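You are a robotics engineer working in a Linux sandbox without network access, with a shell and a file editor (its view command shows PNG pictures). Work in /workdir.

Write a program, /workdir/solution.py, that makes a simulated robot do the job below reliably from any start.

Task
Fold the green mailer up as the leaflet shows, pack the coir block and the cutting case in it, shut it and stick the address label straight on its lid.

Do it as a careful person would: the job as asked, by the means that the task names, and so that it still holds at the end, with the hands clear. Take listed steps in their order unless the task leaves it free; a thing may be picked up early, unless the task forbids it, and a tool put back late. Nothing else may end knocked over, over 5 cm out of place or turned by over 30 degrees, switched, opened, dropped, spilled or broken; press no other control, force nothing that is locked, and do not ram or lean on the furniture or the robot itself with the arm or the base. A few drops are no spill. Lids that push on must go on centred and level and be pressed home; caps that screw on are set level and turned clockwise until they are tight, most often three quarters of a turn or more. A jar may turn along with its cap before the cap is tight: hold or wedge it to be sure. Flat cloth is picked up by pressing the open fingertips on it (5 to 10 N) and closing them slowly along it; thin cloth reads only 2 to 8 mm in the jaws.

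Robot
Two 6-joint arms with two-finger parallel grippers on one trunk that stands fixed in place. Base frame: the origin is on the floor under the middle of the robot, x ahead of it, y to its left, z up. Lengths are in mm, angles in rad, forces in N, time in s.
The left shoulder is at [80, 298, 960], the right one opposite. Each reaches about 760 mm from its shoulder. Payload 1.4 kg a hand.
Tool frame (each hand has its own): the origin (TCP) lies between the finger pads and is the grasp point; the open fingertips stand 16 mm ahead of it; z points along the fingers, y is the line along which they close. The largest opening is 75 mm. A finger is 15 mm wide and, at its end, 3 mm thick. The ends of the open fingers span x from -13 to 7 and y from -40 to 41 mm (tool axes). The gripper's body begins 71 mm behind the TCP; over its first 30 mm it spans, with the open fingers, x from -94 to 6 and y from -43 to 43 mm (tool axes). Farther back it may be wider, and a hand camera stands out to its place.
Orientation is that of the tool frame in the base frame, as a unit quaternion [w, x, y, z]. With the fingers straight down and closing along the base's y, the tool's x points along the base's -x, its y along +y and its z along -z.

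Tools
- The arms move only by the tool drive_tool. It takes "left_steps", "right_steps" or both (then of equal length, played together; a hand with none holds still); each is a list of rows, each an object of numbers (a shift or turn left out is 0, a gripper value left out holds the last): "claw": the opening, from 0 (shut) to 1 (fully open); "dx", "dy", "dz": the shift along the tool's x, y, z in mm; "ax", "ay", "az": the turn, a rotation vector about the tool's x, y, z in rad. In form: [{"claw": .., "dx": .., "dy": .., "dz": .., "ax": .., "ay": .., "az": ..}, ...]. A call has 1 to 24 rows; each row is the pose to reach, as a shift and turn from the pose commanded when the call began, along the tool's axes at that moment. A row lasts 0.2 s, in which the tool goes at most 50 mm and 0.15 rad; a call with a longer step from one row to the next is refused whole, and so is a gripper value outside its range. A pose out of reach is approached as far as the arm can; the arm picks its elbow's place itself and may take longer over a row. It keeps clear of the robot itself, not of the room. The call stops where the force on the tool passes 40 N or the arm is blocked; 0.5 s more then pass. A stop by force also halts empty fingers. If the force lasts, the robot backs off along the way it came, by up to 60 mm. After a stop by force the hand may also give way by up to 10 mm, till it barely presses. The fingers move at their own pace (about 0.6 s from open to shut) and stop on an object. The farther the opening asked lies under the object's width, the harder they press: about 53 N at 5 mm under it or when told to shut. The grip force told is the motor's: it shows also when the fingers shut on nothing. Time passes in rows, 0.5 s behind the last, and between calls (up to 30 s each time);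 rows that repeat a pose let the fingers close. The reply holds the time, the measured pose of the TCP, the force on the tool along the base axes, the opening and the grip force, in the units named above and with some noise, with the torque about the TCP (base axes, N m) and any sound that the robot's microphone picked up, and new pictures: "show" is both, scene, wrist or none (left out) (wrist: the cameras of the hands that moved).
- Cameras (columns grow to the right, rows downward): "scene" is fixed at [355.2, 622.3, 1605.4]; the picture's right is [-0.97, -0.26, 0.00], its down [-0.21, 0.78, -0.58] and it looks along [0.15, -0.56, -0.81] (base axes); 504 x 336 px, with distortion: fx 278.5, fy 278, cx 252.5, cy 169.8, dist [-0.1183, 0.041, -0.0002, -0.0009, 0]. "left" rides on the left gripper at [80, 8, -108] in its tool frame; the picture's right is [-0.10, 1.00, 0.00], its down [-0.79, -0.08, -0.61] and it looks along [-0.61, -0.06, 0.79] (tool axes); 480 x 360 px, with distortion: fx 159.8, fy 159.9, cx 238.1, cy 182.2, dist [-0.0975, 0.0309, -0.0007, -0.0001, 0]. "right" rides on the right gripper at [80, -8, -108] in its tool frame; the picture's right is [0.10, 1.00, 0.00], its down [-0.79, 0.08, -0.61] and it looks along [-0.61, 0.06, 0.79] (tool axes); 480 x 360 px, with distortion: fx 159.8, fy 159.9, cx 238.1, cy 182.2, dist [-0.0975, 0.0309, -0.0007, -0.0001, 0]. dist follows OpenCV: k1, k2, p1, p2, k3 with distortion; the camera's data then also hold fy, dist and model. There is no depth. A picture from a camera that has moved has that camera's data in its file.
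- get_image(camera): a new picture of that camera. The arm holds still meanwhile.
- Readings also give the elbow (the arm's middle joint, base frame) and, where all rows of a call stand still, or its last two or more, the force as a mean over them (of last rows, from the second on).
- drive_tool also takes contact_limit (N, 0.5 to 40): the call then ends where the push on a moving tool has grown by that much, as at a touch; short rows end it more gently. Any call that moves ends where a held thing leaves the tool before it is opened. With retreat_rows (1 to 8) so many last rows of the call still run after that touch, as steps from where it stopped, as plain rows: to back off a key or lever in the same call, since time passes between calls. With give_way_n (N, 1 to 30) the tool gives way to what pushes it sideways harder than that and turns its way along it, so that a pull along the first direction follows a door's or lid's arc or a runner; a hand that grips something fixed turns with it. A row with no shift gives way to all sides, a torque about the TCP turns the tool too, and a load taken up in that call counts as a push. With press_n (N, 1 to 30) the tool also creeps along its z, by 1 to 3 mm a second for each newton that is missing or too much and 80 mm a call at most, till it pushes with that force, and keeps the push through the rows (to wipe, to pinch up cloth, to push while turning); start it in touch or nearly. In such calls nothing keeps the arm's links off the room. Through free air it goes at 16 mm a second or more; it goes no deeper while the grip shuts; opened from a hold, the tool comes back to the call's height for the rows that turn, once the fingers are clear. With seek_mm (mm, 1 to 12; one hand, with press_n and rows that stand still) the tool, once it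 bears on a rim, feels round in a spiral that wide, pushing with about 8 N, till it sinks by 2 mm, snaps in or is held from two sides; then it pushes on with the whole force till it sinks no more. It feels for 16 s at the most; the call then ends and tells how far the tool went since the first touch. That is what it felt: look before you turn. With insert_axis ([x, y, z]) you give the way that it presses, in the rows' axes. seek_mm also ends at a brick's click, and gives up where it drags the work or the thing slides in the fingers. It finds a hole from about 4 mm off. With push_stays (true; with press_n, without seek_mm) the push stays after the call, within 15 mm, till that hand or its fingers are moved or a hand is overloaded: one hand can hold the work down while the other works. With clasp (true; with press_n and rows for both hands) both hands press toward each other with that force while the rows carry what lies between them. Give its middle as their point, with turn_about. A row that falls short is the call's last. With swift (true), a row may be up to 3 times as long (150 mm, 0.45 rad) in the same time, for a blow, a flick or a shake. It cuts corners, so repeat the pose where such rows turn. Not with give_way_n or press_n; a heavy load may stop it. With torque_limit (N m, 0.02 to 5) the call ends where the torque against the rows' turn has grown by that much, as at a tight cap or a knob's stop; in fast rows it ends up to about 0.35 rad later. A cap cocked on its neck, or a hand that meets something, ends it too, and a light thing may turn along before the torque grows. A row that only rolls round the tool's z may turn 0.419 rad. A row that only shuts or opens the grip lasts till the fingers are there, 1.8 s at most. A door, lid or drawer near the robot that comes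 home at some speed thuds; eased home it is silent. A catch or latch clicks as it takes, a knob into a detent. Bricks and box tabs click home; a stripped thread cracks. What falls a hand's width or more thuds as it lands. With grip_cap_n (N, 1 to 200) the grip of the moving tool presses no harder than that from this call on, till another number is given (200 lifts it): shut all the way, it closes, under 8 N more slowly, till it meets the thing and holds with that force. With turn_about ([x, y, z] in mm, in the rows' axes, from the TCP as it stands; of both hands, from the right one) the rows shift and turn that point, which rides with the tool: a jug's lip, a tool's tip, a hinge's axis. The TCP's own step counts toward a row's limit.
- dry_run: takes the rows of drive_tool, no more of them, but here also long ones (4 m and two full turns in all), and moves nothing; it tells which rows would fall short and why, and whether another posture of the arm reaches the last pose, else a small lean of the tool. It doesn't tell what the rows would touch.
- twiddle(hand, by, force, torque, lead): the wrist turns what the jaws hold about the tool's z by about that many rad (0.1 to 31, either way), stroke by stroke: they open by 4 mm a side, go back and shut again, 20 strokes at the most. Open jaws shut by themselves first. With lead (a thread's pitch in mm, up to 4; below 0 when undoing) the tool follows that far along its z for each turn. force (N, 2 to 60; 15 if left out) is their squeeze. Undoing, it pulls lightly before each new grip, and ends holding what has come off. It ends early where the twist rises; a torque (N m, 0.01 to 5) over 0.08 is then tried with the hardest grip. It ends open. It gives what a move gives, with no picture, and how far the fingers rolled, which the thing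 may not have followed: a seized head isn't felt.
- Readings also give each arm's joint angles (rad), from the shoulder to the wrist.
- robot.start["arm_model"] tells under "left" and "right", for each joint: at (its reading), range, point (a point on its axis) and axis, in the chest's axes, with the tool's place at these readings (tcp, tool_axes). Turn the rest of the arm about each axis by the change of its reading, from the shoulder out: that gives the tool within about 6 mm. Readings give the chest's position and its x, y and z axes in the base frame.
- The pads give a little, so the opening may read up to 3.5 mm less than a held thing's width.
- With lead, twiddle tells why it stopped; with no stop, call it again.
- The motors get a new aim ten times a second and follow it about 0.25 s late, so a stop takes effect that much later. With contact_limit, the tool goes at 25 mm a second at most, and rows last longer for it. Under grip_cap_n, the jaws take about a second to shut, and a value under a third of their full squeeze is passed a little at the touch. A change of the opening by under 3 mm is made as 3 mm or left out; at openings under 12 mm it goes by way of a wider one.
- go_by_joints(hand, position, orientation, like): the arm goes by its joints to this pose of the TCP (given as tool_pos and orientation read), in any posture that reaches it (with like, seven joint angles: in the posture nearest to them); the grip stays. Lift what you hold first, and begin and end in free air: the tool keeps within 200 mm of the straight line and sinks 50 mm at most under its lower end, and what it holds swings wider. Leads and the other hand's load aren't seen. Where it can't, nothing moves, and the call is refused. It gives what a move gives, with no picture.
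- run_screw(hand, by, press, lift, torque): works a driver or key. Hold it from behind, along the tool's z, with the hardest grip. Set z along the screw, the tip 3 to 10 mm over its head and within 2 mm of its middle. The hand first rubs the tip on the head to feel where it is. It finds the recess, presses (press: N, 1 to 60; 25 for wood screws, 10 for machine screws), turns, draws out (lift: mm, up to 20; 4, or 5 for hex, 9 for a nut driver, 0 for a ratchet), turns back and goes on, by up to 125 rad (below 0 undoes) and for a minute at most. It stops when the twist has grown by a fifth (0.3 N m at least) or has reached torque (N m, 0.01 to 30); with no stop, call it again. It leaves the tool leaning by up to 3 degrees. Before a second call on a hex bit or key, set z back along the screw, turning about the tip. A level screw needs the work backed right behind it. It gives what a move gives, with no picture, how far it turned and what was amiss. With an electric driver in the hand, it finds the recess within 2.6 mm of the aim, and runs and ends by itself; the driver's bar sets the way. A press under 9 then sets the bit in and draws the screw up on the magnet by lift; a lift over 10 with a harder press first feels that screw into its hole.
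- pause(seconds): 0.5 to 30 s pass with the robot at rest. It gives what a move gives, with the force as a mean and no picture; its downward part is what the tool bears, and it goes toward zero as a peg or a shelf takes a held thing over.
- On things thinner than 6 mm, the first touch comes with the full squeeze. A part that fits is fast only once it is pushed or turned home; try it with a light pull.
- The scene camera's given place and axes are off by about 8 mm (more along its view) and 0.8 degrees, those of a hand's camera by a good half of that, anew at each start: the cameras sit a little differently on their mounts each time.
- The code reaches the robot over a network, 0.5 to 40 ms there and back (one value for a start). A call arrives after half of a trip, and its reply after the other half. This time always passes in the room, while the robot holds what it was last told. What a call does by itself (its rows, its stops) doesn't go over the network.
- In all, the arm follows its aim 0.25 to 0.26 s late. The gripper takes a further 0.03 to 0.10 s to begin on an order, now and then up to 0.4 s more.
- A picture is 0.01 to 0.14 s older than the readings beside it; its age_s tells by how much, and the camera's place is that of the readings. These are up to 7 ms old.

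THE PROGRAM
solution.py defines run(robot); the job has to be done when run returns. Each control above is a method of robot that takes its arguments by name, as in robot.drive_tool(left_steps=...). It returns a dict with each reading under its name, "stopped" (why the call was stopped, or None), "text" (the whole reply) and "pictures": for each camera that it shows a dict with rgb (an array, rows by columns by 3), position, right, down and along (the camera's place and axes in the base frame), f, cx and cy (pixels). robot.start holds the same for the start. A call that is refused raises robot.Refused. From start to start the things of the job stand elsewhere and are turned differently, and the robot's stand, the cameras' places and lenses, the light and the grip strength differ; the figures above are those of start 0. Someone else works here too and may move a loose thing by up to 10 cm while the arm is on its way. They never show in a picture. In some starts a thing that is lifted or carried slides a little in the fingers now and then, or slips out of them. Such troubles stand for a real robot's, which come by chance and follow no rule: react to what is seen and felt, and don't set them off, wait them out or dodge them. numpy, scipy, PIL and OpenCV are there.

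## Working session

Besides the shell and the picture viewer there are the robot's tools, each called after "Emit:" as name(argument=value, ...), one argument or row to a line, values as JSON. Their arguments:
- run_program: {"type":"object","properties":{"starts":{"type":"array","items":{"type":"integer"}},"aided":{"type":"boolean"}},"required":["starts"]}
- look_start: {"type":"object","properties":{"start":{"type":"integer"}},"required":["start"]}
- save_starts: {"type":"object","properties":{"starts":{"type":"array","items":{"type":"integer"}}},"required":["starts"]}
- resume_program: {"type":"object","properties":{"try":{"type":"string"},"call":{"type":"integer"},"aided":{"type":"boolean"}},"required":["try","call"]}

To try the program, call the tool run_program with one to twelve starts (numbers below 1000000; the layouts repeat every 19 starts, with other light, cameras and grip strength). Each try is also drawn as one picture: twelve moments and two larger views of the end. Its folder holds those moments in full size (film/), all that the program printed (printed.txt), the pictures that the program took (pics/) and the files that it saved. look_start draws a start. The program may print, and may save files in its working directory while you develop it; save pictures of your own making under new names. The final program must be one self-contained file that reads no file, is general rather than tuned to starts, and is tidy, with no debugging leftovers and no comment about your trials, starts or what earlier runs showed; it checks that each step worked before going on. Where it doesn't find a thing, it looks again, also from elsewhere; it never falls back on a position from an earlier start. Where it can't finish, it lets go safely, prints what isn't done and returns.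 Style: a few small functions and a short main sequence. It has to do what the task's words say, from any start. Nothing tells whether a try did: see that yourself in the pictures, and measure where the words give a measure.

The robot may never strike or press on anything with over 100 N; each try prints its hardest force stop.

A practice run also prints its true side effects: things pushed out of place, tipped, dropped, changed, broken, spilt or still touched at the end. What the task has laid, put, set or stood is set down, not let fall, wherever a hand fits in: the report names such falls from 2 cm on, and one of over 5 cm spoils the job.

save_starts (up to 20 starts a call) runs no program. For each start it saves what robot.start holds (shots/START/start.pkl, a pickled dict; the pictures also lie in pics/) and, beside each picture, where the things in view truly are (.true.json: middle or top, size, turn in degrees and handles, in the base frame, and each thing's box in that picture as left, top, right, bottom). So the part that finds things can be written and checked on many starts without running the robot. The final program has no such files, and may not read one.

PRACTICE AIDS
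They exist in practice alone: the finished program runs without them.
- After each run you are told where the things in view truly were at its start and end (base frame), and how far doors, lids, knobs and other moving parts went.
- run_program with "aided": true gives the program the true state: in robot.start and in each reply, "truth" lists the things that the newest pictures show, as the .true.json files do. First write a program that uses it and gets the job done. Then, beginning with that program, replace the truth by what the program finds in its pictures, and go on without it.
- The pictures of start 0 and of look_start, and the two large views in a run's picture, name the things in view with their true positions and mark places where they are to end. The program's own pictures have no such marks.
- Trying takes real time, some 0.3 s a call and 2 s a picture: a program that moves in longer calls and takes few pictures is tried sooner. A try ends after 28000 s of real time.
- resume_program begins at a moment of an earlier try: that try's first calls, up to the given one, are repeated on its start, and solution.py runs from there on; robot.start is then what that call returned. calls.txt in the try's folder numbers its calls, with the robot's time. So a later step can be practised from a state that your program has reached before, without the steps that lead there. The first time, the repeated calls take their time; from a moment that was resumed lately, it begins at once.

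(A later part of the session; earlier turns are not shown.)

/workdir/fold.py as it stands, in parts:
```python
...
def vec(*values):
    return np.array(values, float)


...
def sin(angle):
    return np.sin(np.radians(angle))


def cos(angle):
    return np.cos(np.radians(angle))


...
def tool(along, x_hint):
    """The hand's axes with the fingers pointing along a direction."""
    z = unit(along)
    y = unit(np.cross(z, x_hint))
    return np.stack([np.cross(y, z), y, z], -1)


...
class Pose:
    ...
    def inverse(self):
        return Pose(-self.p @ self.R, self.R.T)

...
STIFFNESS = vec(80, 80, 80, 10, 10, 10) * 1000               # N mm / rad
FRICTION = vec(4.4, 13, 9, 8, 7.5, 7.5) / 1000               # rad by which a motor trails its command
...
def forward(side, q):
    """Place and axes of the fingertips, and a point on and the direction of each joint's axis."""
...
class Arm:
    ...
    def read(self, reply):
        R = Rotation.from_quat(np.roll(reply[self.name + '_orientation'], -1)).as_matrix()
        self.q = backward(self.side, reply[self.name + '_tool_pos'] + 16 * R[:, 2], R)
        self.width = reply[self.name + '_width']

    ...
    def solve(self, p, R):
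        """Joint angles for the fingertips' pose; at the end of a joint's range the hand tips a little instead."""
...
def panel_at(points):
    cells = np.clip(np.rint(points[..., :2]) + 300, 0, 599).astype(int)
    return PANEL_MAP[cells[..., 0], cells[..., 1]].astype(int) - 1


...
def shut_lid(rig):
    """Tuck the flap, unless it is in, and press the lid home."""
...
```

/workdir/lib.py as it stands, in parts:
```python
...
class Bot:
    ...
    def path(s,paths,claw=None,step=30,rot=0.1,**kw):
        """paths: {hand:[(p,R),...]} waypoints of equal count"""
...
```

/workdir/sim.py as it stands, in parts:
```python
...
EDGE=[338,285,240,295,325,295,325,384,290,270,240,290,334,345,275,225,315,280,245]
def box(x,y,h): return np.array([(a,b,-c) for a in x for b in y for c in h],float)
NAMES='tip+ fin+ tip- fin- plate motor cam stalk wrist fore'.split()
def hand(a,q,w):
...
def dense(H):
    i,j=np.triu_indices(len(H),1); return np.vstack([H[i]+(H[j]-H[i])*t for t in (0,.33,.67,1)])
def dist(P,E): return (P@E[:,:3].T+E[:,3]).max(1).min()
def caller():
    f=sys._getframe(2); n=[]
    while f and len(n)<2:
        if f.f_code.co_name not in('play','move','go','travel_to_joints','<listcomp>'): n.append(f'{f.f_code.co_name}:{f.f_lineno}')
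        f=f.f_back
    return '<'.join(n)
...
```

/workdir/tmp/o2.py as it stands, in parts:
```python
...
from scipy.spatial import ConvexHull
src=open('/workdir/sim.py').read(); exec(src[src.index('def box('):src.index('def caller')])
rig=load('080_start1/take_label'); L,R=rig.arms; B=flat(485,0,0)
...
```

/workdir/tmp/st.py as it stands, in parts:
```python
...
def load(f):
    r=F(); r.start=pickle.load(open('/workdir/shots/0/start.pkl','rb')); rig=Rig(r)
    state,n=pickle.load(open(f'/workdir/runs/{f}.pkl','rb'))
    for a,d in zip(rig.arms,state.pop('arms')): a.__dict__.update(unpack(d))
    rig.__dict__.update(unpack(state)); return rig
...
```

```bash
cd /workdir && sed -n 135,170p src/8q_label.py; for s in 28 26; do echo == $s; sed -n '/===== centre_case/,/===== stick_label/p' runs/102_start$s/log.txt | sed -E 's/(front|back|Lfear|Lbear|Rfear|Rbear|Louter|Router|Ltop|Rtop|Linner|Rinner):[0-9]+(\/[0-9?]+)? ?//g' | cut -c1-190 | head -48; done
```

```text
    for shift in (15 * out, 28 * out, 45 * out + 20 * Z):
        with suppress(Trouble):
            rig.go(right, Way(way.p + shift), frame=frame, step=5)


def stick_label(rig):
    """Lay the label on the lid, pin it with the left fingertips and let go."""
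    left = rig.left
    if rig.right.holds != 'label':
        take_label(rig)
    hold = rig.label_hold
    frame = lay_label(rig, hold)
    pin = (22, -10 * hold.corner)
    with suppress(Trouble):
        rig.go(rig.right, hold.laying(), frame=frame, step=4)
        rig.go(left, Way(hold.place((*pin, 45)), aim(-2, 26, 60)))
        rig.go(left, *dab(pin), Way(push=-3 * Z), frame=levelled(left.frame) @ hold.place)
    leave_label(rig, hold, frame)


def smooth_label(rig):
    """Dab the label down all over, and see that it lies straight."""
    left, place = rig.left, rig.label_hold.place
    lift_off(rig, left, 30)
    rig.travel(left, Way((40, 110, 150), aim(-2, 26, 60), gap=0))
    rest(rig, rig.right)
    for point in ((0, 0), (25, -38), (25, 38), (0, 38), (0, -38), (-25, 0), (-25, -38), (-25, 38)):
        with suppress(Trouble):
            rig.go(left, *dab(point), Way(), Way(vec(*point, 20)), frame=levelled(left.frame) @ place)
    rig.travel(left, OVER_LID)
    offset = label_offset(rig.look(left), levelled(left.frame) @ place)
    rest(rig, left)
    if abs(offset.yaw) > 5:
        print('Not done: the label is not straight')


== 28
===== centre_case call 319 936s
321 THING packed cutting case [437.   4.] 97 0.48 err [2.5 6.8] -1.3
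321 THING packed cutting case [433.   5.] -91 0.08 err [-2.3  8. ] -8.8
===== shut_lid call 322 956s
323 tuck_flap l [ 50  52 108] d [-4 -3 -2] w 6.7 
   spot tuck_flap<shut_lid [497. -10.] -2 edge 287
324 carry l [107  35 108] d [-3  0 -2] w 6.7 
325 tuck_flap l [17 52 93] d [-3 -1 -3] w 6.7 
327 LOOK tuck_flap r 0.82/70 [499  -7  -3] 0.7 tilt [ 0.1 -0.5] err [3.4 4.7] -0.5 lid:45/42 flap:-3/-1 Lwing:172/172 Rwing:93/90
328 tuck_flap r [-46   0 166] d [1 2 1] 
329 press_flap l [17 52 93] d [-2  1 -5] w 7.0 
329 press_flap r [-60   0 146] d [-3  1 -2] |  coir[ 0 -9 11] cutt[-1 -5 28] Lwing:172 flap:26 lid:47 Rwing:90 @[496 -12] 0.6
330 press_flap l [17 52 93] d [-5 -3 -5] w 7.0 
330 press_flap r [-62   0 128] d [-2  0  6] |  coir[ 0 -9 11] cutt[-1 -5 28] Lwing:172 flap:38 lid:47 Rwing:90 @[496 -12] 0.6
331 press_flap l [18 52 95] d [-4 -3 -4] w 7.0 
331 press_flap r [-53   0 116] d [-4 -3 14] |  coir[ 0 -9 12] cutt[-1 -6 29] Lwing:172 flap:52 lid:45 Rwing:90 @[496 -12] 0.6
332 press_flap l [18 52 95] d [-5 -4 -4] w 7.0 
332 press_flap r [-53   0 116] d [-4 -3 13] |  coir[ 0 -9 11] cutt[-1 -6 28] Lwing:172 flap:53 lid:45 Rwing:90 @[496 -12] 0.6
333 press_flap l [18 52 95] d [-5 -4 -5] w 6.7 
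333 press_flap r [-53   0 116] d [-4 -3 13] |  coir[ 0 -9 12] cutt[-1 -6 28] Lwing:172 flap:54 lid:45 Rwing:90 @[496 -12] 0.6
334 press_flap l [18 52 95] d [-5 -4 -4] w 7.0 
334 press_flap r [-53   0 116] d [-4 -3 12] |  coir[ 0 -9 11] cutt[-1 -6 28] Lwing:172 flap:54 lid:45 Rwing:90 @[496 -12] 0.6
335 press_flap l [18 52 95] d [-6 -4 -4] w 7.0 
335 press_flap r [-53   0 116] d [-4 -4 10] |  coir[ 0 -8 11] cutt[-2 -5 28] Lwing:172 flap:58 lid:44 Rwing:90 @[496 -13] 0.6
TROUBLE the flap did not bend shut_lid:1787 tuck_flap:1763 bend_flap:1745
336 withdraw l [18 52 95] d [-6  1 -8] 
337 withdraw r [-53   0 116] d [ 3 -6  1] 
338 withdraw l [  2 118 112] d [0 2 0] 
339 withdraw l [  2 118 162] d [0 2 1] 
340 withdraw r [-82 -23 175] d [ 1 -1 -1] 
341 withdraw r [-82 -23 225] d [ 1 -1 -1] 
   options 0.75/110 0.75/110 0.75/110 0.70/74 0.72/75
345 LOOK review l 0.75/110 [518 -18   2] 0.3 tilt [-0.6  0.2] err [1.5 1.3] -0.3 lid:33/30 flap:-3/30 Lwing:103/103 Rwing:93/?
   options 0.74/110 0.74/110 0.66/103 0.72/106 0.81/114
346 LOOK review l 0.81/114 [520 -19  -2] 0.0 tilt [-0.4  0.5] err [ 3.5 -0.1] -0.5 lid:38/30 flap:112/30 Lwing:103/103 Rwing:93/?
349 LOOK press_wings_in l 0.94/94 [520 -17   1] 0.8 tilt [-0.3 -0.5] err [3. 2.] 0.3 lid:31/30 flap:118/30 Lwing:103/103 Rwing:93/?
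351 LOOK press_wings_in r 0.95/101 [518 -18  -1] 1.0 tilt [-0.3 -0.2] err [1.  0.9] 0.5 lid:32/? flap:118/? Lwing:103/103 Rwing:93/90
352 press_wings_in l [ 25  52 100] d [4 3 3] w 7.0 
352 press_wings_in r [ 20 -53  97] d [ 7 -4  3] 
353 let_go r [  -3 -108  134] d [3 0 1] 
355 pinch l [ 25  52 100] d [-4 -7  4] w 6.7 
356 tuck_flap l [ 50  52 108] d [5 3 2] w 6.7 
   spot tuck_flap<shut_lid [497. -10.] -2 edge 287
357 carry l [ 31  58 108] d [8 2 3] w 6.7 
358 tuck_flap l [17 52 93] d [-4 -2  0] w 6.7 
   searched 0.4 43 -> 0.68 61
   searched 0.41 43 -> 0.66 61
TROUBLE the mailer was not seen shut_lid:1787 tuck_flap:1761 look:730
== 26
===== centre_case call 329 1004s
331 THING packed cutting case [452. -22.] 96 -0.03 err [-0.5 -2.2] 0.0
331 THING packed cutting case [454. -15.] -82 0.42 err [1.5 4.6] 2.0
===== shut_lid call 332 1023s
333 tuck_flap l [ 50  52 108] d [-3 -1 -3] w 5.9 
   spot tuck_flap<shut_lid [485. -10.] -6 edge 385
334 carry l [ 85  44 108] d [-3  1 -3] w 5.9 
335 tuck_flap l [17 52 93] d [-4 -2 -4] w 5.9 
337 LOOK tuck_flap r 0.82/66 [484 -12   0] -3.5 tilt [ 0.3 -0. ] err [2.4 3. ] 0.5 lid:45/43 Lwing:172/172 Rwing:93/93
338 tuck_flap r [-46   0 166] d [0 2 0] 
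339 press_flap l [17 52 93] d [-3  0 -6] w 6.2 
339 press_flap r [-60   0 146] d [-2  1 -3] |  coir[  0 -12  11] cutt[  1 -10  28] Lwing:172 flap:28 lid:46 Rwing:93 @[483 -15] -4.0
340 press_flap l [17 52 93] d [-5 -3 -6] w 6.2 
340 press_flap r [-62   0 128] d [-1 -1 -3] |  coir[  0 -12  11] cutt[  1 -10  28] Lwing:172 flap:51 lid:47 Rwing:93 @[483 -15] -4.0
341 press_flap l [18 52 95] d [-5 -4 -4] w 6.2 
341 press_flap r [-53   0 116] d [ 3 -2 -5] |  coir[ -1 -12  11] cutt[ 0 -9 28] Lwing:172 flap:85 lid:42 Rwing:93 @[483 -16] -4.0
342 press_flap l [20 52 96] d [-8 -5 -3] w 5.9 
342 press_flap r [-29   0 100] d [ 5 -6  1] |  coir[  0 -12  11] cutt[  0 -10  28] Lwing:172 flap:126 lid:38 Rwing:93 @[482 -17] -1.1
343 press_flap l [11 52 85] d [-13  -7  -3] w 5.9 
343 press_flap r [-37   0  78] d [ 7 -6  2] |  coir[ -1 -12  12] cutt[ 0 -9 29] Lwing:172 flap:137 lid:55 Rwing:93 @[480 -17] 0.6
344 press_flap l [ 7 52 77] d [-15  -8  -2] w 5.9 
344 press_flap r [-42   0  70] d [ 6 -7 -2] |  coir[ -1 -11  13] cutt[ 0 -9 30] Lwing:172 flap:134 lid:64 Rwing:93 @[477 -19] 0.0 tilt 1
345 tuck_flap l [ 7 52 77] d [-10  -5  -3] w 5.9 
345 tuck_flap r [-59   0  78] d [0 2 2] 
346 tuck_flap r [ -3   0 107] d [ 1 -2 -1] 
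   searched 0.66 47 -> 0.75 41
   options 0.59/52 0.62/46 0.66/47
347 LOOK tuck_flap r 0.75/41 [479 -20   0] 0.8 tilt [0.4 0. ] err [ 0.2 -2.1] 0.2 lid:63/66 flap:5/105 Lwing:172/172 Rwing:93/93
TROUBLE the flap did not go in shut_lid:1787 tuck_flap:1769
348 withdraw l [ 7 52 77] d [-6 -5  3] 
349 withdraw r [  2   9 108] d [ 0 -1  0] 
350 withdraw l [-15 118  87] d [-1  0 -2] 
351 withdraw l [-15 118 137] d [ 0  0 -1] 
352 withdraw r [-12 -14 173] d [ 0 -3 -2] 
353 withdraw r [-12 -14 223] d [2 0 3] 
   options 0.63/91 0.54/77 0.79/111 0.63/91 0.52/67
358 LOOK review l 0.79/111 [477  -2  -3] 0.5 tilt [-0.4 -0.1] err [ 4.4 -4. ] -0.1 lid:36/37 flap:5/73 Lwing:103/103 Rwing:93/93
   options 0.78/110 0.63/95 0.84/118 0.83/120 0.83/119
359 LOOK review l 0.83/120 [476  -1  -2] 0.4 tilt [-0.2 -0.2] err [ 3.6 -2.9] -0.2 lid:38/37 flap:75/73 Lwing:103/103 Rwing:93/93
362 LOOK press_wings_in l 0.92/122 [471   1   0] -0.2 tilt [-0.1 -0. ] err [-1.1 -0.4] -0.8 lid:38/37 flap:72/73 Lwing:103/103 Rwing:93/93
364 LOOK press_wings_in r 0.76/102 [476   3  -4] -1.5 tilt [-0.3 -0.9] err [3.5 0.7] -2.1 lid:37/? flap:76/? Lwing:103/103 Rwing:93/93
365 !! stopped in row 18 (right hand): the held thing left the tool; the commanded pose is now the measured one left_tool_pos [504.4, 75.8, 841.8] left_contact_force [-0.9, 0.2, -0.7] left_j
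366 press_wings_in l [22 52 97] d [ 9 10  2] w 6.7 
366 press_wings_in r [ 18 -52  97] d [ 11 -12   3] w 16.5 
367 let_go r [  -7 -108  132] d [-3  0 -2] 
370 pinch l [22 52 97] d [-1 -6  3] w 6.2 
371 tuck_flap l [ 50  52 108] d [3 1 0] w 6.2 
   spot tuck_flap<shut_lid [485. -10.] -6 edge 385
```

```bash
cd /workdir && ls runs/102_start28/film | head -20; python -c "
import cv2,numpy as np
f=lambda r,i,c: cv2.resize(cv2.imread(f'runs/{r}/c{i}_{c}.jpg'),None,fx=1.05,fy=1.05)
cv2.imwrite('tmp/c.png',np.vstack([np.hstack([f('102_start28',i,c) for i in (329,331,335)]) for c in ('right','left')]+[np.hstack([f('102_start26',i,'right') for i in (339,340,341)])]))"
```

```text
00_0s.png
01_41s.png
02_71s.png
03_119s.png
04_153s.png
05_215s.png
06_267s.png
07_376s.png
08_465s.png
09_640s.png
10_752s.png
11_880s.png
```

View /workdir/tmp/c.png

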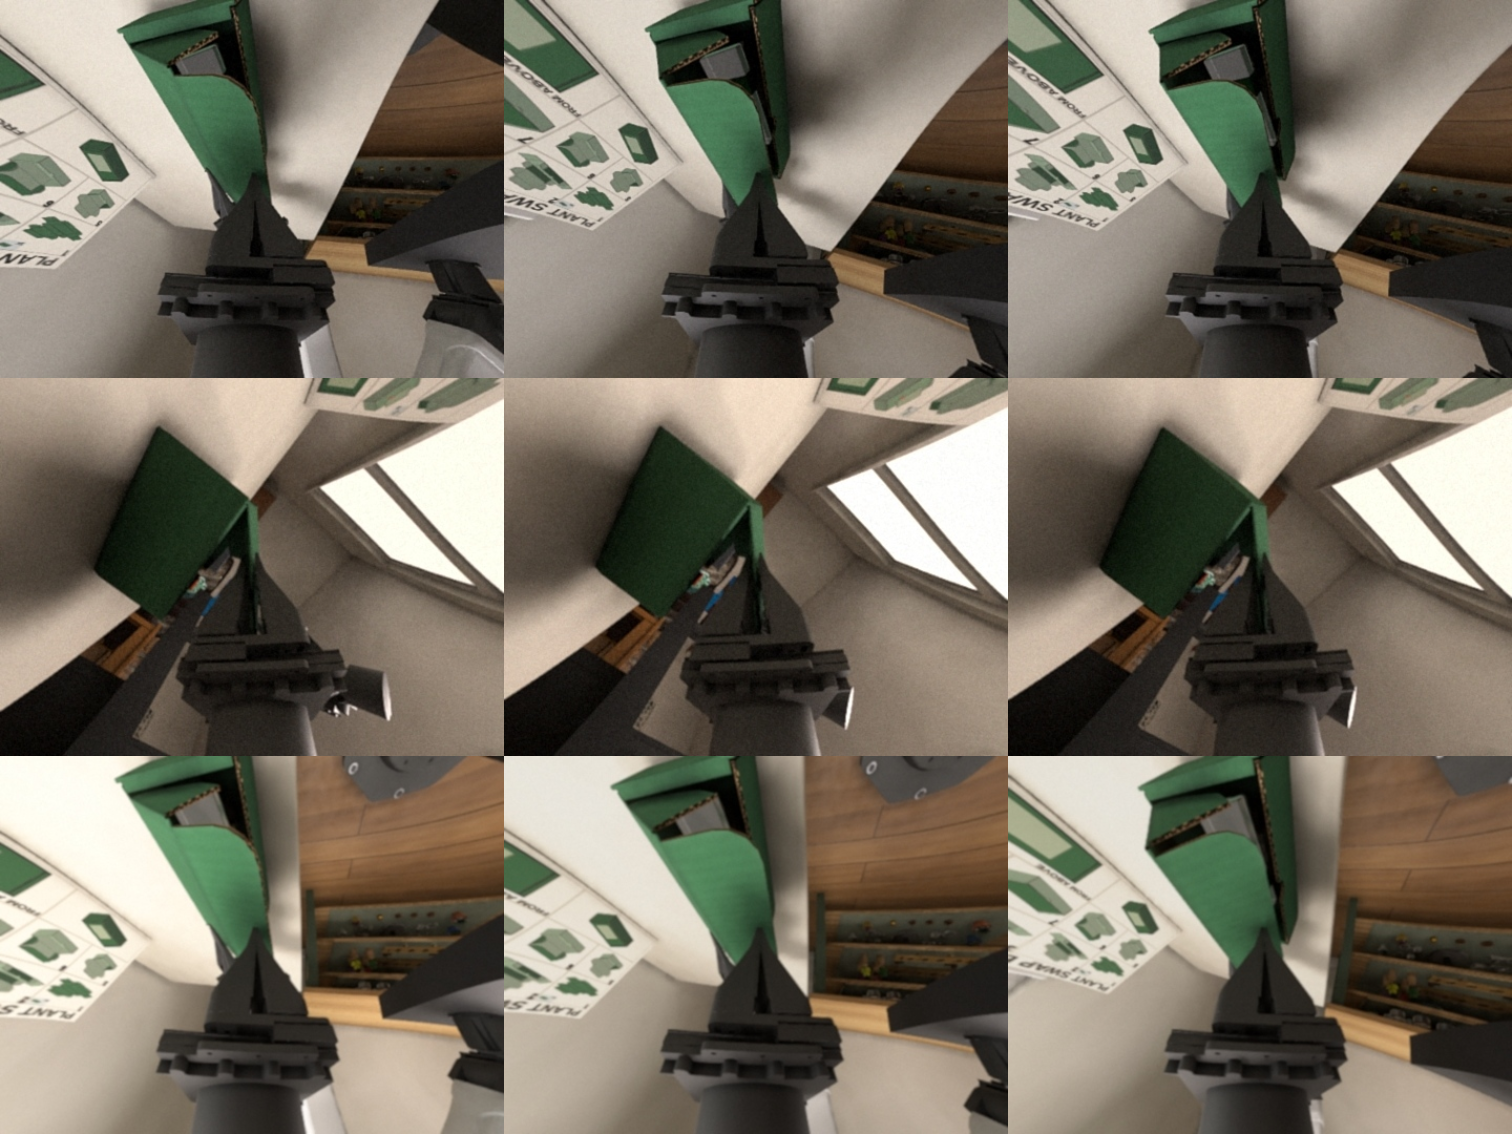

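```bash
cd /workdir && cat > tmp/ff.py <<'EOF'
import sys,pickle,numpy as np
sys.path.insert(0,'/workdir')
from fold import *
np.set_printoptions(precision=1,suppress=True,linewidth=200)
for r in sys.argv[1:]:
    D=pickle.load(open(f'/workdir/runs/{r}/data.pkl','rb')); print(r)
    M=[m for m in D['moves'] if 'flap' in m[7].split('<')[0] and m[7].split('<')[0] in('press_flap','bend_flap') and m[1]=='right'][:7]
    for n,name,w,s,q,d,push,wh in M:
        p,R,P,A=forward(-1,q); J=np.cross(A,p-P); tq=(s-q-FRICTION*d)*STIFFNESS
        F=np.linalg.lstsq(J[:3],tq[:3],rcond=None)[0]
        print(n,'push',round(push,1),'q',np.degrees(q).round(),'sent-q',np.degrees(s-q),'F',F,'cmd-act',(forward(-1,s)[0]-p).round())
EOF
python tmp/ff.py 102_start28 102_start26 098_start28 089_start6; tail -3 runs/102_start28/calls.txt | cut -c1-200; ls runs/102_start28 | grep -v jpg
```

```text
102_start28
329 push 6.0 q [ 38.  31.  71.  53.  -9. -33.] sent-q [ 0.2  0.9  2.3  3.4 -0.7  1. ] F [-2.7 -2.2 -4.3] cmd-act [-26. -15. -22.]
330 push 6.0 q [ 39.  29.  78.  46.  -7. -32.] sent-q [-0.1  1.9  1.9  0.3  0.9  0.3] F [ 2.7  1.  -8.7] cmd-act [-10. -12. -26.]
331 push 7.5 q [ 41.  24.  89.  32.   1. -32.] sent-q [-0.9  3.1  1.8 -3.1  1.3 -0.2] F [  9.1   2.8 -13.5] cmd-act [  4. -12. -29.]
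332 push 9.0 q [ 41.  24.  89.  31.   1. -32.] sent-q [-1.1  3.5  1.6 -2.6  1.5 -0.3] F [ 11.7   4.1 -15.3] cmd-act [  4. -15. -31.]
333 push 10.5 q [ 41.  24.  89.  31.   1. -32.] sent-q [-1.3  3.9  1.6 -2.3  1.7 -0.4] F [ 13.2   4.6 -16.8] cmd-act [  4. -18. -35.]
334 push 12.0 q [ 41.  24.  90.  31.   1. -32.] sent-q [-1.4  4.2  1.7 -2.2  2.1 -0.4] F [ 14.2   4.8 -18. ] cmd-act [  4. -21. -38.]
335 push 13.5 q [ 41.  25.  90.  31.   1. -32.] sent-q [-1.6  4.4  1.7 -1.9  2.3 -0.5] F [ 14.8   4.8 -18.6] cmd-act [  4. -24. -40.]
102_start26
339 push 6.0 q [ 39.  31.  72.  55.  -8. -33.] sent-q [ 0.6  0.9  1.8  3.6 -0.4  1.1] F [-1.5  0.2 -4.8] cmd-act [-26. -12. -19.]
340 push 6.0 q [ 40.  29.  79.  47.  -5. -32.] sent-q [0.1 0.8 1.5 1.2 0.8 0.4] F [ 0.8 -0.1 -5. ] cmd-act [-11. -11. -16.]
341 push 7.5 q [ 42.  27.  89.  32.   3. -32.] sent-q [-0.3  0.2  1.4  0.1  1.3 -0.1] F [ 0.2 -2.  -2.6] cmd-act [ -3. -12.  -9.]
342 push 7.5 q [ 43.  29.  96.  15.  12. -34.] sent-q [-1.1  0.9  0.1 -4.7  2.1 -1.2] F [ 5.1 -0.9 -1.4] cmd-act [20. -4.  6.]
343 push 7.5 q [ 45.  31. 102.   4.  15. -34.] sent-q [-0.6  0.2 -0.6 -5.8  3.4 -1. ] F [4.7 0.4 0.5] cmd-act [24.  1. 21.]
344 push 7.5 q [ 45.  32. 103.   3.  16. -34.] sent-q [-0.7 -0.5 -0.6 -6.5  3.4 -0.5] F [ 2.8 -1.5  3.6] cmd-act [27.  4. 28.]
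377 push 6.0 q [ 39.  33.  73.  59.  -9. -32.] sent-q [ 0.5 -0.9  0.5 -0.7  0.7  0.5] F [-0.7  0.3  0.7] cmd-act [0. 2. 5.]
098_start28
324 push 6.0 q [ 39.  28.  78.  45.  -5. -32.] sent-q [ 0.   2.7  2.8  0.1 -0.   0.5] F [  1.4   0.3 -10.8] cmd-act [-17. -13. -37.]
325 push 7.5 q [ 41.  27.  95.   7.  11. -35.] sent-q [-0.2  2.1  1.3 -1.2  0.3 -0.4] F [ 1.4 -0.2 -3.9] cmd-act [ -4.  -7. -23.]
326 push 7.5 q [ 43.  28. 103.  -2.  15. -34.] sent-q [-0.6  2.2 -0.1 -4.5  0.6 -0.1] F [ 8.9  3.3 -6.2] cmd-act [11.  0. -4.]
327 push 7.5 q [ 43.  30. 103.  -8.  16. -34.] sent-q [-0.3  0.7  0.6 -0.7  0.4  0.2] F [ 0.5 -1.4  0.3] cmd-act [-0. -5. -7.]
366 push 6.0 q [ 37.  31.  79.  48.  -7. -32.] sent-q [ 0.4 -1.   0.7 -0.9  0.6  0.4] F [-1.9 -0.8  1.5] cmd-act [1. 2. 5.]
367 push 8.5 q [ 40.  28.  96.  10.  11. -35.] sent-q [-0.8  1.   0.1 -3.3  0.7 -0.5] F [ 4.6 -0.4 -1.5] cmd-act [12. -3.  0.]
368 push 8.5 q [ 42.  28. 103.   0.  14. -34.] sent-q [-0.5  0.9 -0.8 -6.3  1.2  0.1] F [ 8.1  2.7 -2.6] cmd-act [21.  8. 17.]
089_start6
308 push 6.0 q [ 38.  25.  89.  25.  -2. -39.] sent-q [ 0.7  2.2  2.9  6.1 -1.3  1.2] F [-2.2 -0.2 -7.2] cmd-act [-42. -20. -49.]
309 push 7.5 q [ 41.  25. 104.  -8.  12. -42.] sent-q [-0.8  3.3  1.3 -2.5  0.  -0.2] F [ 7.2  2.1 -8.1] cmd-act [  0. -10. -29.]
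310 push 7.5 q [ 43.  29. 110. -21.  16. -43.] sent-q [-1.1  2.7 -0.1 -3.  -0.1 -0.2] F [11.6  3.6 -7.5] cmd-act [  8.  -6. -12.]
311 push 7.5 q [ 43.  31. 110. -25.  16. -42.] sent-q [-0.7  0.9  0.4 -1.7 -0.1  0.1] F [ 2.5 -1.4 -0.5] cmd-act [ 3. -5. -4.]
425 872.5 s drive_tool
426 877.8 s drive_tool
427 879.8 s drive_tool
calibrate.pkl
calls.txt
centre_case.pkl
clear_table.pkl
crease_walls.pkl
data.pkl
film
film.png
find_feeder.pkl
fold_back.pkl
fold_front.pkl
fold_left_ears.pkl
fold_left_side.pkl
fold_right_ears.pkl
fold_right_side.pkl
fold_wings.pkl
lean_lid_back.pkl
log.txt
pack_block.pkl
pack_case.pkl
pics
printed.txt
shut_lid.pkl
solution.py
turn_for_packing.pkl
turn_for_shutting.pkl
```

```bash
cd /workdir && cat > tmp/ff2.py <<'EOF'
import sys,pickle,numpy as np
sys.path.insert(0,'/workdir')
from fold import *
from scipy.spatial import ConvexHull
np.set_printoptions(precision=1,suppress=True,linewidth=200)
src=open('/workdir/sim.py').read(); exec(src[src.index('def box('):src.index('def caller')])
class A: pass
for r in sys.argv[1:]:
    D=pickle.load(open(f'/workdir/runs/{r}/data.pkl','rb')); print(r)
    st=pickle.load(open(f'/workdir/runs/{r}/shut_lid.pkl','rb'))[0]['arms']; arms=[]
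    for d in st: a=A(); a.__dict__.update(d); arms.append(a)
    print('offsets',[np.degrees(a.offset) for a in arms])
    M=[m for m in D['moves'] if m[7].split('<')[0] in('press_flap','bend_flap')][:14]
    for L,Rr in zip(M[::2],M[1::2]):
        out=[]
        for m,side in ((L,1),(Rr,-1)):
            n,name,w,s,q,d,push,wh=m
            p,R,P,Ax=forward(side,q); J=np.c_[np.cross(Ax,p-P),Ax]; e=s-q; tq=np.sign(e)*np.maximum(abs(e)-FRICTION,0)*STIFFNESS
            W=np.linalg.solve(J,tq); F,T=W[:3],W[3:]; c=np.cross(F,T)/(F@F)
            out+=[name[0],F.round(),'at',c.round()]
        HL,HR=hand(arms[0],L[4],7),hand(arms[1],Rr[4],0)
        g=min((dist(dense(h),ConvexHull(k).equations),NAMES[i],NAMES[j]) for i,h in enumerate(HL) for j,k in enumerate(HR))
        print(n,*out,'gap',round(g[0]),g[1:])
EOF
python tmp/ff2.py 102_start28 102_start26 098_start28 089_start6 089_start3
```

```text
102_start28
offsets [array([ 0.2,  0.3, -0.1, -0.9,  0.8, -2.3]), array([ 0.1, -0.1,  0.4,  2.4,  0.9, -3.1])]
329 l [ 4. -2. -3.] at [66.  8. 87.] r [-10.  -8.  -5.] at [-52. -62. 208.] gap 51 ('plate', 'fin+')
330 l [ 4. -0. -2.] at [103. 128. 180.] r [-4. -3. -7.] at [-136. -108.  134.] gap 48 ('plate', 'fin-')
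331 l [1. 1. 4.] at [-436.  399.  -66.] r [  3.  -1. -10.] at [-92. -76. -18.] gap 49 ('plate', 'plate')
332 l [-0.  1.  4.] at [-416.  333. -147.] r [  6.   1. -10.] at [-21. -19. -14.] gap 48 ('plate', 'plate')
333 l [-1.  1.  4.] at [-352.  233. -198.] r [  7.   2. -11.] at [ 0. -2. -0.] gap 48 ('plate', 'plate')
334 l [-3.  2.  5.] at [-286.  162. -211.] r [  8.   2. -12.] at [6. 6. 6.] gap 48 ('plate', 'plate')
335 l [-3.  2.  5.] at [-250.  123. -210.] r [  9.   3. -12.] at [14. 12. 13.] gap 45 ('plate', 'plate')
102_start26
offsets [array([ 0.5,  0.1,  0.1,  0.7,  1.3, -0.4]), array([-0.3,  0.1,  0.6, -0.2,  1. ,  1.2])]
339 l [ 3. -2. -2.] at [ 61. -32. 114.] r [-8. -5. -3.] at [-43. -52. 191.] gap 60 ('plate', 'fin-')
340 l [ 3. -0. -2.] at [109. 106. 145.] r [-6. -5. -3.] at [-69. -56. 227.] gap 46 ('plate', 'plate')
341 l [2. 2. 3.] at [-423.  453.  -87.] r [-5. -5. -2.] at [-86. -33. 241.] gap 34 ('plate', 'plate')
342 l [-6.  4.  3.] at [ -92.   -8. -146.] r [ 2. -3. -3.] at [-212. -151.   17.] gap 25 ('plate', 'plate')
343 l [-5. -0. -3.] at [   8. -129.   -3.] r [-0. -2. -3.] at [-416. -151.  132.] gap 21 ('fin+', 'plate')
344 l [-5. -2. -7.] at [-41.  67.  15.] r [-0. -3. -4.] at [-371. -167.  140.] gap 21 ('fin+', 'plate')
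377 l [ 4. -1. -5.] at [27. 46. 10.] r [-1. -0.  0.] at [ 33. -37. 268.] gap 42 ('fin+', 'plate')
098_start28
offsets [array([ 0.2,  0.3, -0.1, -0.9,  0.7, -2.4]), array([ 0.1, -0.1,  0.6,  2.3,  0.9, -3. ])]
324 l [ 3. -0. -1.] at [120. 129. 267.] r [ -6.  -5. -11.] at [-138. -110.  122.] gap 53 ('plate', 'fin-')
325 l [-0.  2.  3.] at [-504.  422. -278.] r [-0. -0. -6.] at [-193.  -74.    3.] gap 23 ('plate', 'plate')
326 l [-5. -1. -4.] at [  4. -20.  -0.] r [ 5.  2. -8.] at [-114.  -39.  -76.] gap 17 ('plate', 'plate')
327 l [ 2. -0. -8.] at [  1. 115.  -2.] r [-0. -0. -0.] at [-173.  -10.  269.] gap 20 ('plate', 'plate')
366 l [-0.  1. -4.] at [ 11. -25.  -7.] r [-3. -1. -0.] at [ -9. -26. 280.] gap 36 ('plate', 'plate')
367 l [-9.  2.  2.] at [-15.  -5. -69.] r [ 2. -1. -3.] at [-169. -165.  -14.] gap 20 ('fin-', 'plate')
368 l [-6. -1. -4.] at [   1. -105.   16.] r [ 2. -0. -4.] at [-297. -158. -111.] gap 21 ('fin+', 'plate')
089_start6Traceback (most recent call last):
  File "/workdir/tmp/ff2.py", line 10, in <module>
    st=pickle.load(open(f'/workdir/runs/{r}/shut_lid.pkl','rb'))[0]['arms']; arms=[]
                   ~~~~^^^^^^^^^^^^^^^^^^^^^^^^^^^^^^^^^^^^^^^^
FileNotFoundError: [Errno 2] No such file or directory: '/workdir/runs/089_start6/shut_lid.pkl'
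```

```bash
cd /workdir; sed -n 1,75p src/3_vision.py
```

```text
# ---------------------------------------------------------------- the mailer's shape

def mirrored(half):
    return half + [(u, -v) for u, v in half[::-1]]


def blank_panels():
    """name: (parent, a point on the hinge, the hinge's axis, outline), all as the blank lies flat."""
    panels = {
        'floor': (None, (51.5, 0), (0, 1), mirrored([(-51.5, 95.7), (51.5, 95.7)])),
        'front': ('floor', (-51.5, 0), (0, 1),
                  mirrored([(-98.6, .1), (-103.4, 8.5), (-110, 10.5), (-110, 92.4), (-51.5, 92.4)])),
        'back': ('floor', (51.5, 0), (0, -1), mirrored([(51.5, 92.4), (110.8, 92.4)])),
        'lid': ('back', (110.8, 0), (0, -1), mirrored([(110.8, 85), (210.2, 85)])),
        'flap': ('lid', (210.2, 0), (0, -1), mirrored([(210.2, 80), (241.7, 80), (250.7, 77.6), (258.6, 71), (262.8, 60)]))}
    ear = [(54.5, 92.4), (108, 92.4), (106.3, 116), (92.3, 140), (58, 140), (55, 136)]
    for name, s in (('left ', 1), ('right ', -1)):
        for part, parent, outline in (
                ('front ear', 'front', [(-u, v) for u, v in ear]),
                ('back ear', 'back', ear),
                ('outer', 'floor', [(53, 95.7), (53, 154.8), (-53, 154.8), (-53, 95.7)]),
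                ('top', name + 'outer', [(49.5, 154.8), (49.2, 161.7), (-49.2, 161.7), (-49.5, 154.8)]),
                ('inner', name + 'top', [(49.2, 161.7), (46, 219), (9, 219), (9, 222), (-9, 222), (-9, 219),
                                         (-46, 219), (-49.2, 161.7)]),
                ('wing', 'lid', [(112, 85), (118.6, 103.4), (131.7, 118.3), (154.3, 134.3), (186, 134.3), (203, 85)])):
            panels[name + part] = (parent, (0, s * outline[0][1]), (s, 0), [(u, s * v) for u, v in outline])
    return panels


def panel_map():
    """The number of the panel (from 1) at each millimetre of the flat blank."""
    grid = np.zeros((600, 600), np.uint8)
    for k, panel in enumerate(PANELS.values()):
        cv2.fillPoly(grid, [np.int32((np.array(panel[3])[:, ::-1] + 300) * 16)], k + 1, shift=4)
    return grid


def panel_at(points):
    cells = np.clip(np.rint(points[..., :2]) + 300, 0, 599).astype(int)
    return PANEL_MAP[cells[..., 0], cells[..., 1]].astype(int) - 1


def panel_rims():
    """Points round each panel, their outward normals and their panel's number."""
    rims = []
    for k, panel in enumerate(PANELS.values()):
        corners = np.array(panel[3], np.float32)
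        hand = np.sign(cv2.contourArea(corners, True))
        for a, b in zip(corners, np.roll(corners, -1, 0)):
            count = int(norm(b - a) / 5)
            rims += [(*(a + (b - a) * (i + .5) / count), 0, *np.cross(unit(vec(*(b - a), 0)), Z * hand), k)
                     for i in range(count)]
    rims = np.array(rims)
    return rims[:, :3], rims[:, 3:6], rims[:, 6].astype(int)


def lineage(name):
    return [name] + lineage(PANELS[name][0]) if name else []


PANELS = blank_panels()
PANEL_MAP = panel_map()
RIM, RIM_OUT, RIM_PANEL = panel_rims()
HINGES = np.array([[(*panel[1], 1.5), (*panel[2], 0)] for panel in PANELS.values()])
CARRIES = np.array([[hinge in lineage(name) for hinge in PANELS] for name in PANELS])
FACES = np.mgrid[-108:263:12, -216:217:12, 1.5:2].reshape(3, -1).T
FACES = FACES[panel_at(FACES) >= 0]


def folded(pose, angles):
    """Shift and turn that take each panel from the flat blank to where it is.

    The floor's angle is that by which it stands off the table, about the back wall's hinge."""
    poses = {None: pose}
    for (name, panel), (point, axis) in zip(PANELS.items(), HINGES):
```

```bash
cd /workdir && cat > tmp/ff3.py <<'EOF'
import sys,pickle,numpy as np
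sys.path.insert(0,'/workdir')
from fold import *
np.set_printoptions(precision=1,suppress=True,linewidth=200)
class A: side=1
def clear(v=52,r=47.2,lean=70,pose=None):
    R=tool(vec(0,-sin(lean),-cos(lean)),-Z); P=pose or Pose(vec(49.5,v,60.8+r),R)
    out=[]
    for f in (10,25,40,55,70,85,100,120):
        s,w=np.mgrid[0:53:2.,40:81:2.].reshape(2,-1); ok=panel_at(np.c_[210.2+s,w])==4; s,w=s[ok],w[ok]
        pts=np.c_[51.5-s*sin(f),w,160.2+s*cos(f)]; T=P.inverse(pts); h=-T[:,2]; y=abs(T[:,1])-3.2
        ex=np.interp(h,(0,20,40,55,65,77),(6,23,42,60,85,98)); th=np.interp(h,(0,20,30,45,65,77),(2.5,5,8,15,23,23))
        d=np.maximum((-T[:,0]-ex)*.7,y-th)-1.5; d=d[(y>0)&(h<77)]
        out.append(round(d.min()) if len(d) else 99)
    return out
for v,r,lean in ((52,47,70),(48,47,70),(52,52,70),(52,47,65),(52,47,75),(52,40,70),(58,47,70),(52,47,60),(52,47,52)): print(v,r,lean,clear(v,r,lean))
EOF
python tmp/ff3.py; for r in 102_start28 102_start26 098_start28 102_start20 102_start24 102_start21; do echo $r; sed -n '/===== fold_wings/,/===== centre/p' runs/$r/log.txt | grep -E "fold_wing l|pinch l" | sed -E 's/(front|back|Lfear|Lbear|Rfear|Rbear|Louter|Router|Ltop|Rtop|Linner|Rinner):[0-9]+(\/[0-9?]+)? ?//g; s/coir.*cutt[^]]*\]//' | cut -c1-130 | head -8; done
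```

```text
52 47 70 [4, -2, -4, -5, -6, -6, -7, -9]
48 47 70 [-3, -6, -8, -9, -10, -11, -11, -13]
52 52 70 [2, -4, -6, -7, -8, -8, -9, -10]
52 47 65 [-9, -9, -10, -11, -12, -12, -13, -13]
52 47 75 [12, 5, 2, 1, 0, -1, -2, -5]
52 40 70 [5, 1, -1, -2, -3, -4, -5, -7]
58 47 70 [10, 4, 2, 1, 0, -1, -2, -4]
52 47 60 [-21, -19, -16, -17, -17, -18, -18, -16]
52 47 52 [-24, -23, -21, -20, -20, -20, -19, -18]
102_start28
298 LOOK fold_wing l 0.86/142 [441   8   1] -1.1 tilt [-0.3  0.1] err [-1.2 -0.3] 0.0 
299 fold_wing l [ 74 115 108] d [-1  0 -2] |   @[442   8] -1.1
300 fold_wing l [ 53 117 108] d [-4 -3 -4] |   Lwing:15 @[437   7] 0.6
301 fold_wing l [ 46 112 108] d [-2 -3 -3] |   Lwing:41 @[436   7] 1.1
302 fold_wing l [ 44  65 108] d [-4 -1  0] |   Lwing:137 @[436   8] 0.0
303 fold_wing l [ 51  52 108] d [-5 -1 -2] w 8.1 |   Lwing:172 @[437   8] -0.6
305 pinch l [ 51  52 108] d [-5 -1 -2] w 7.0 
307 fold_wing l [ 51  52 108] d [-5  0 -5] w 7.0 |   Lwing:172 @[438   6] 0.6
102_start26
308 LOOK fold_wing l 0.79/126 [454  -6   2] -1.3 tilt [-0.6  0.3] err [-0.9 -1.4] 0.4 
309 fold_wing l [ 72 115 108] d [-1 -1 -4] |   @[454  -4] -1.7
310 fold_wing l [ 51 117 108] d [-4 -3 -5] |   Lwing:19 @[450  -5] 0.0
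311 fold_wing l [ 44 112 108] d [-4 -3 -4] |   Lwing:45 @[450  -5] 0.6
312 fold_wing l [ 42  65 108] d [-3  1 -1] |   Lwing:129 @[450  -5] -0.6
313 fold_wing l [ 49  52 108] d [-2  2 -3] w 7.3 |   Lwing:172 @[451  -4] -1.1
315 pinch l [ 49  52 108] d [-2  2 -4] w 6.2 
317 fold_wing l [ 49  52 108] d [-2  2 -6] w 5.9 |   Lwing:172 @[453  -7] 0.6
098_start28
298 LOOK fold_wing l 0.86/139 [439   9   1] -2.0 tilt [0.1 0.6] err [-1.3  1.3] -0.3 lid:-4/-0 
299 fold_wing l [ 76 115 108] d [-2 -3 -3] 
300 fold_wing l [ 48 116 108] d [-6 -6 -4] 
301 fold_wing l [ 46  65 108] d [-6 -1 -1] 
302 fold_wing l [ 53  52 108] d [-7 -1 -2] w 8.1 
304 pinch l [ 53  52 108] d [-6 -2 -2] w 7.2 
306 fold_wing l [ 53  52 108] d [-5 -1 -4] w 7.0 
359 pinch l [12 52 86] d [-1 -7  7] w 6.4 
102_start20
321 LOOK fold_wing l 0.91/150 [429  -6   4] -1.6 tilt [-0.4  0.3] err [-1.  -1.7] 1.2 flap:-4/-0 
322 fold_wing l [ 75 115 108] d [-2 -2 -2] |    @[430  -5] -2.9
323 fold_wing l [ 54 117 108] d [-5 -4 -4] |   Lwing:15 @[426  -6] -1.1
324 fold_wing l [ 47 112 108] d [-3 -3 -4] |   Lwing:37 @[424  -6] -0.6
325 fold_wing l [ 45  65 108] d [-4  1 -3] |   Lwing:134 @[425  -5] -2.3
326 fold_wing l [ 52  52 108] d [-4  0 -4] w 6.7 |   Lwing:172 @[428  -5] -2.3
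328 pinch l [ 52  52 108] d [-4  0 -5] w 6.7 
330 fold_wing l [ 52  52 108] d [-1  0 -7] w 6.4 |   Lwing:172 @[432  -8] 0.0
102_start24
306 LOOK fold_wing l 0.92/152 [446  -5   1] -1.8 tilt [-0.2  0.2] err [0.6 3.1] 1.0 flap:-4/-1 
307 fold_wing l [ 75 115 108] d [ 0 -2 -2] |   @[445  -8] -2.9
308 fold_wing l [ 54 117 108] d [-5 -4 -4] |   Lwing:15 @[441  -9] -1.1
309 fold_wing l [ 47 112 108] d [-4 -3 -4] |   Lwing:39 @[440  -9] -1.1
310 fold_wing l [ 45  65 108] d [-6  0 -2] |   Lwing:130 @[441  -9] -1.7
311 fold_wing l [ 52  52 108] d [-5 -1 -3] w 7.2 |   Lwing:172 @[442  -8] -2.3
313 pinch l [ 52  52 108] d [-5 -1 -3] w 6.4 
315 fold_wing l [ 52  52 108] d [-4  0 -5] w 6.4 |   Lwing:172 @[444 -10] -0.6
102_start21
295 LOOK fold_wing l 0.95/127 [443  -8   0] -1.7 tilt [-0.2  0.1] err [0.  0.5] 0.6 
296 fold_wing l [ 72 115 108] d [ 0 -3 -3] |    @[443  -8] -2.3
297 fold_wing l [ 51 117 108] d [-3 -4 -5] |   Lwing:16 @[439  -9] -0.6
298 fold_wing l [ 44 112 108] d [-1 -3 -3] |   Lwing:43 @[438  -9] 0.0
299 fold_wing l [ 42  65 108] d [-5  0  0] |   Lwing:133 @[438  -9] -0.6
300 fold_wing l [ 49  52 108] d [-4 -1 -2] w 7.0 |   Lwing:172 @[439  -8] -1.1
302 pinch l [ 49  52 108] d [-4 -1 -2] w 7.0 
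304 fold_wing l [ 49  52 108] d [-3 -1 -4] w 7.0 |   Lwing:172 @[440 -10] 0.0
```

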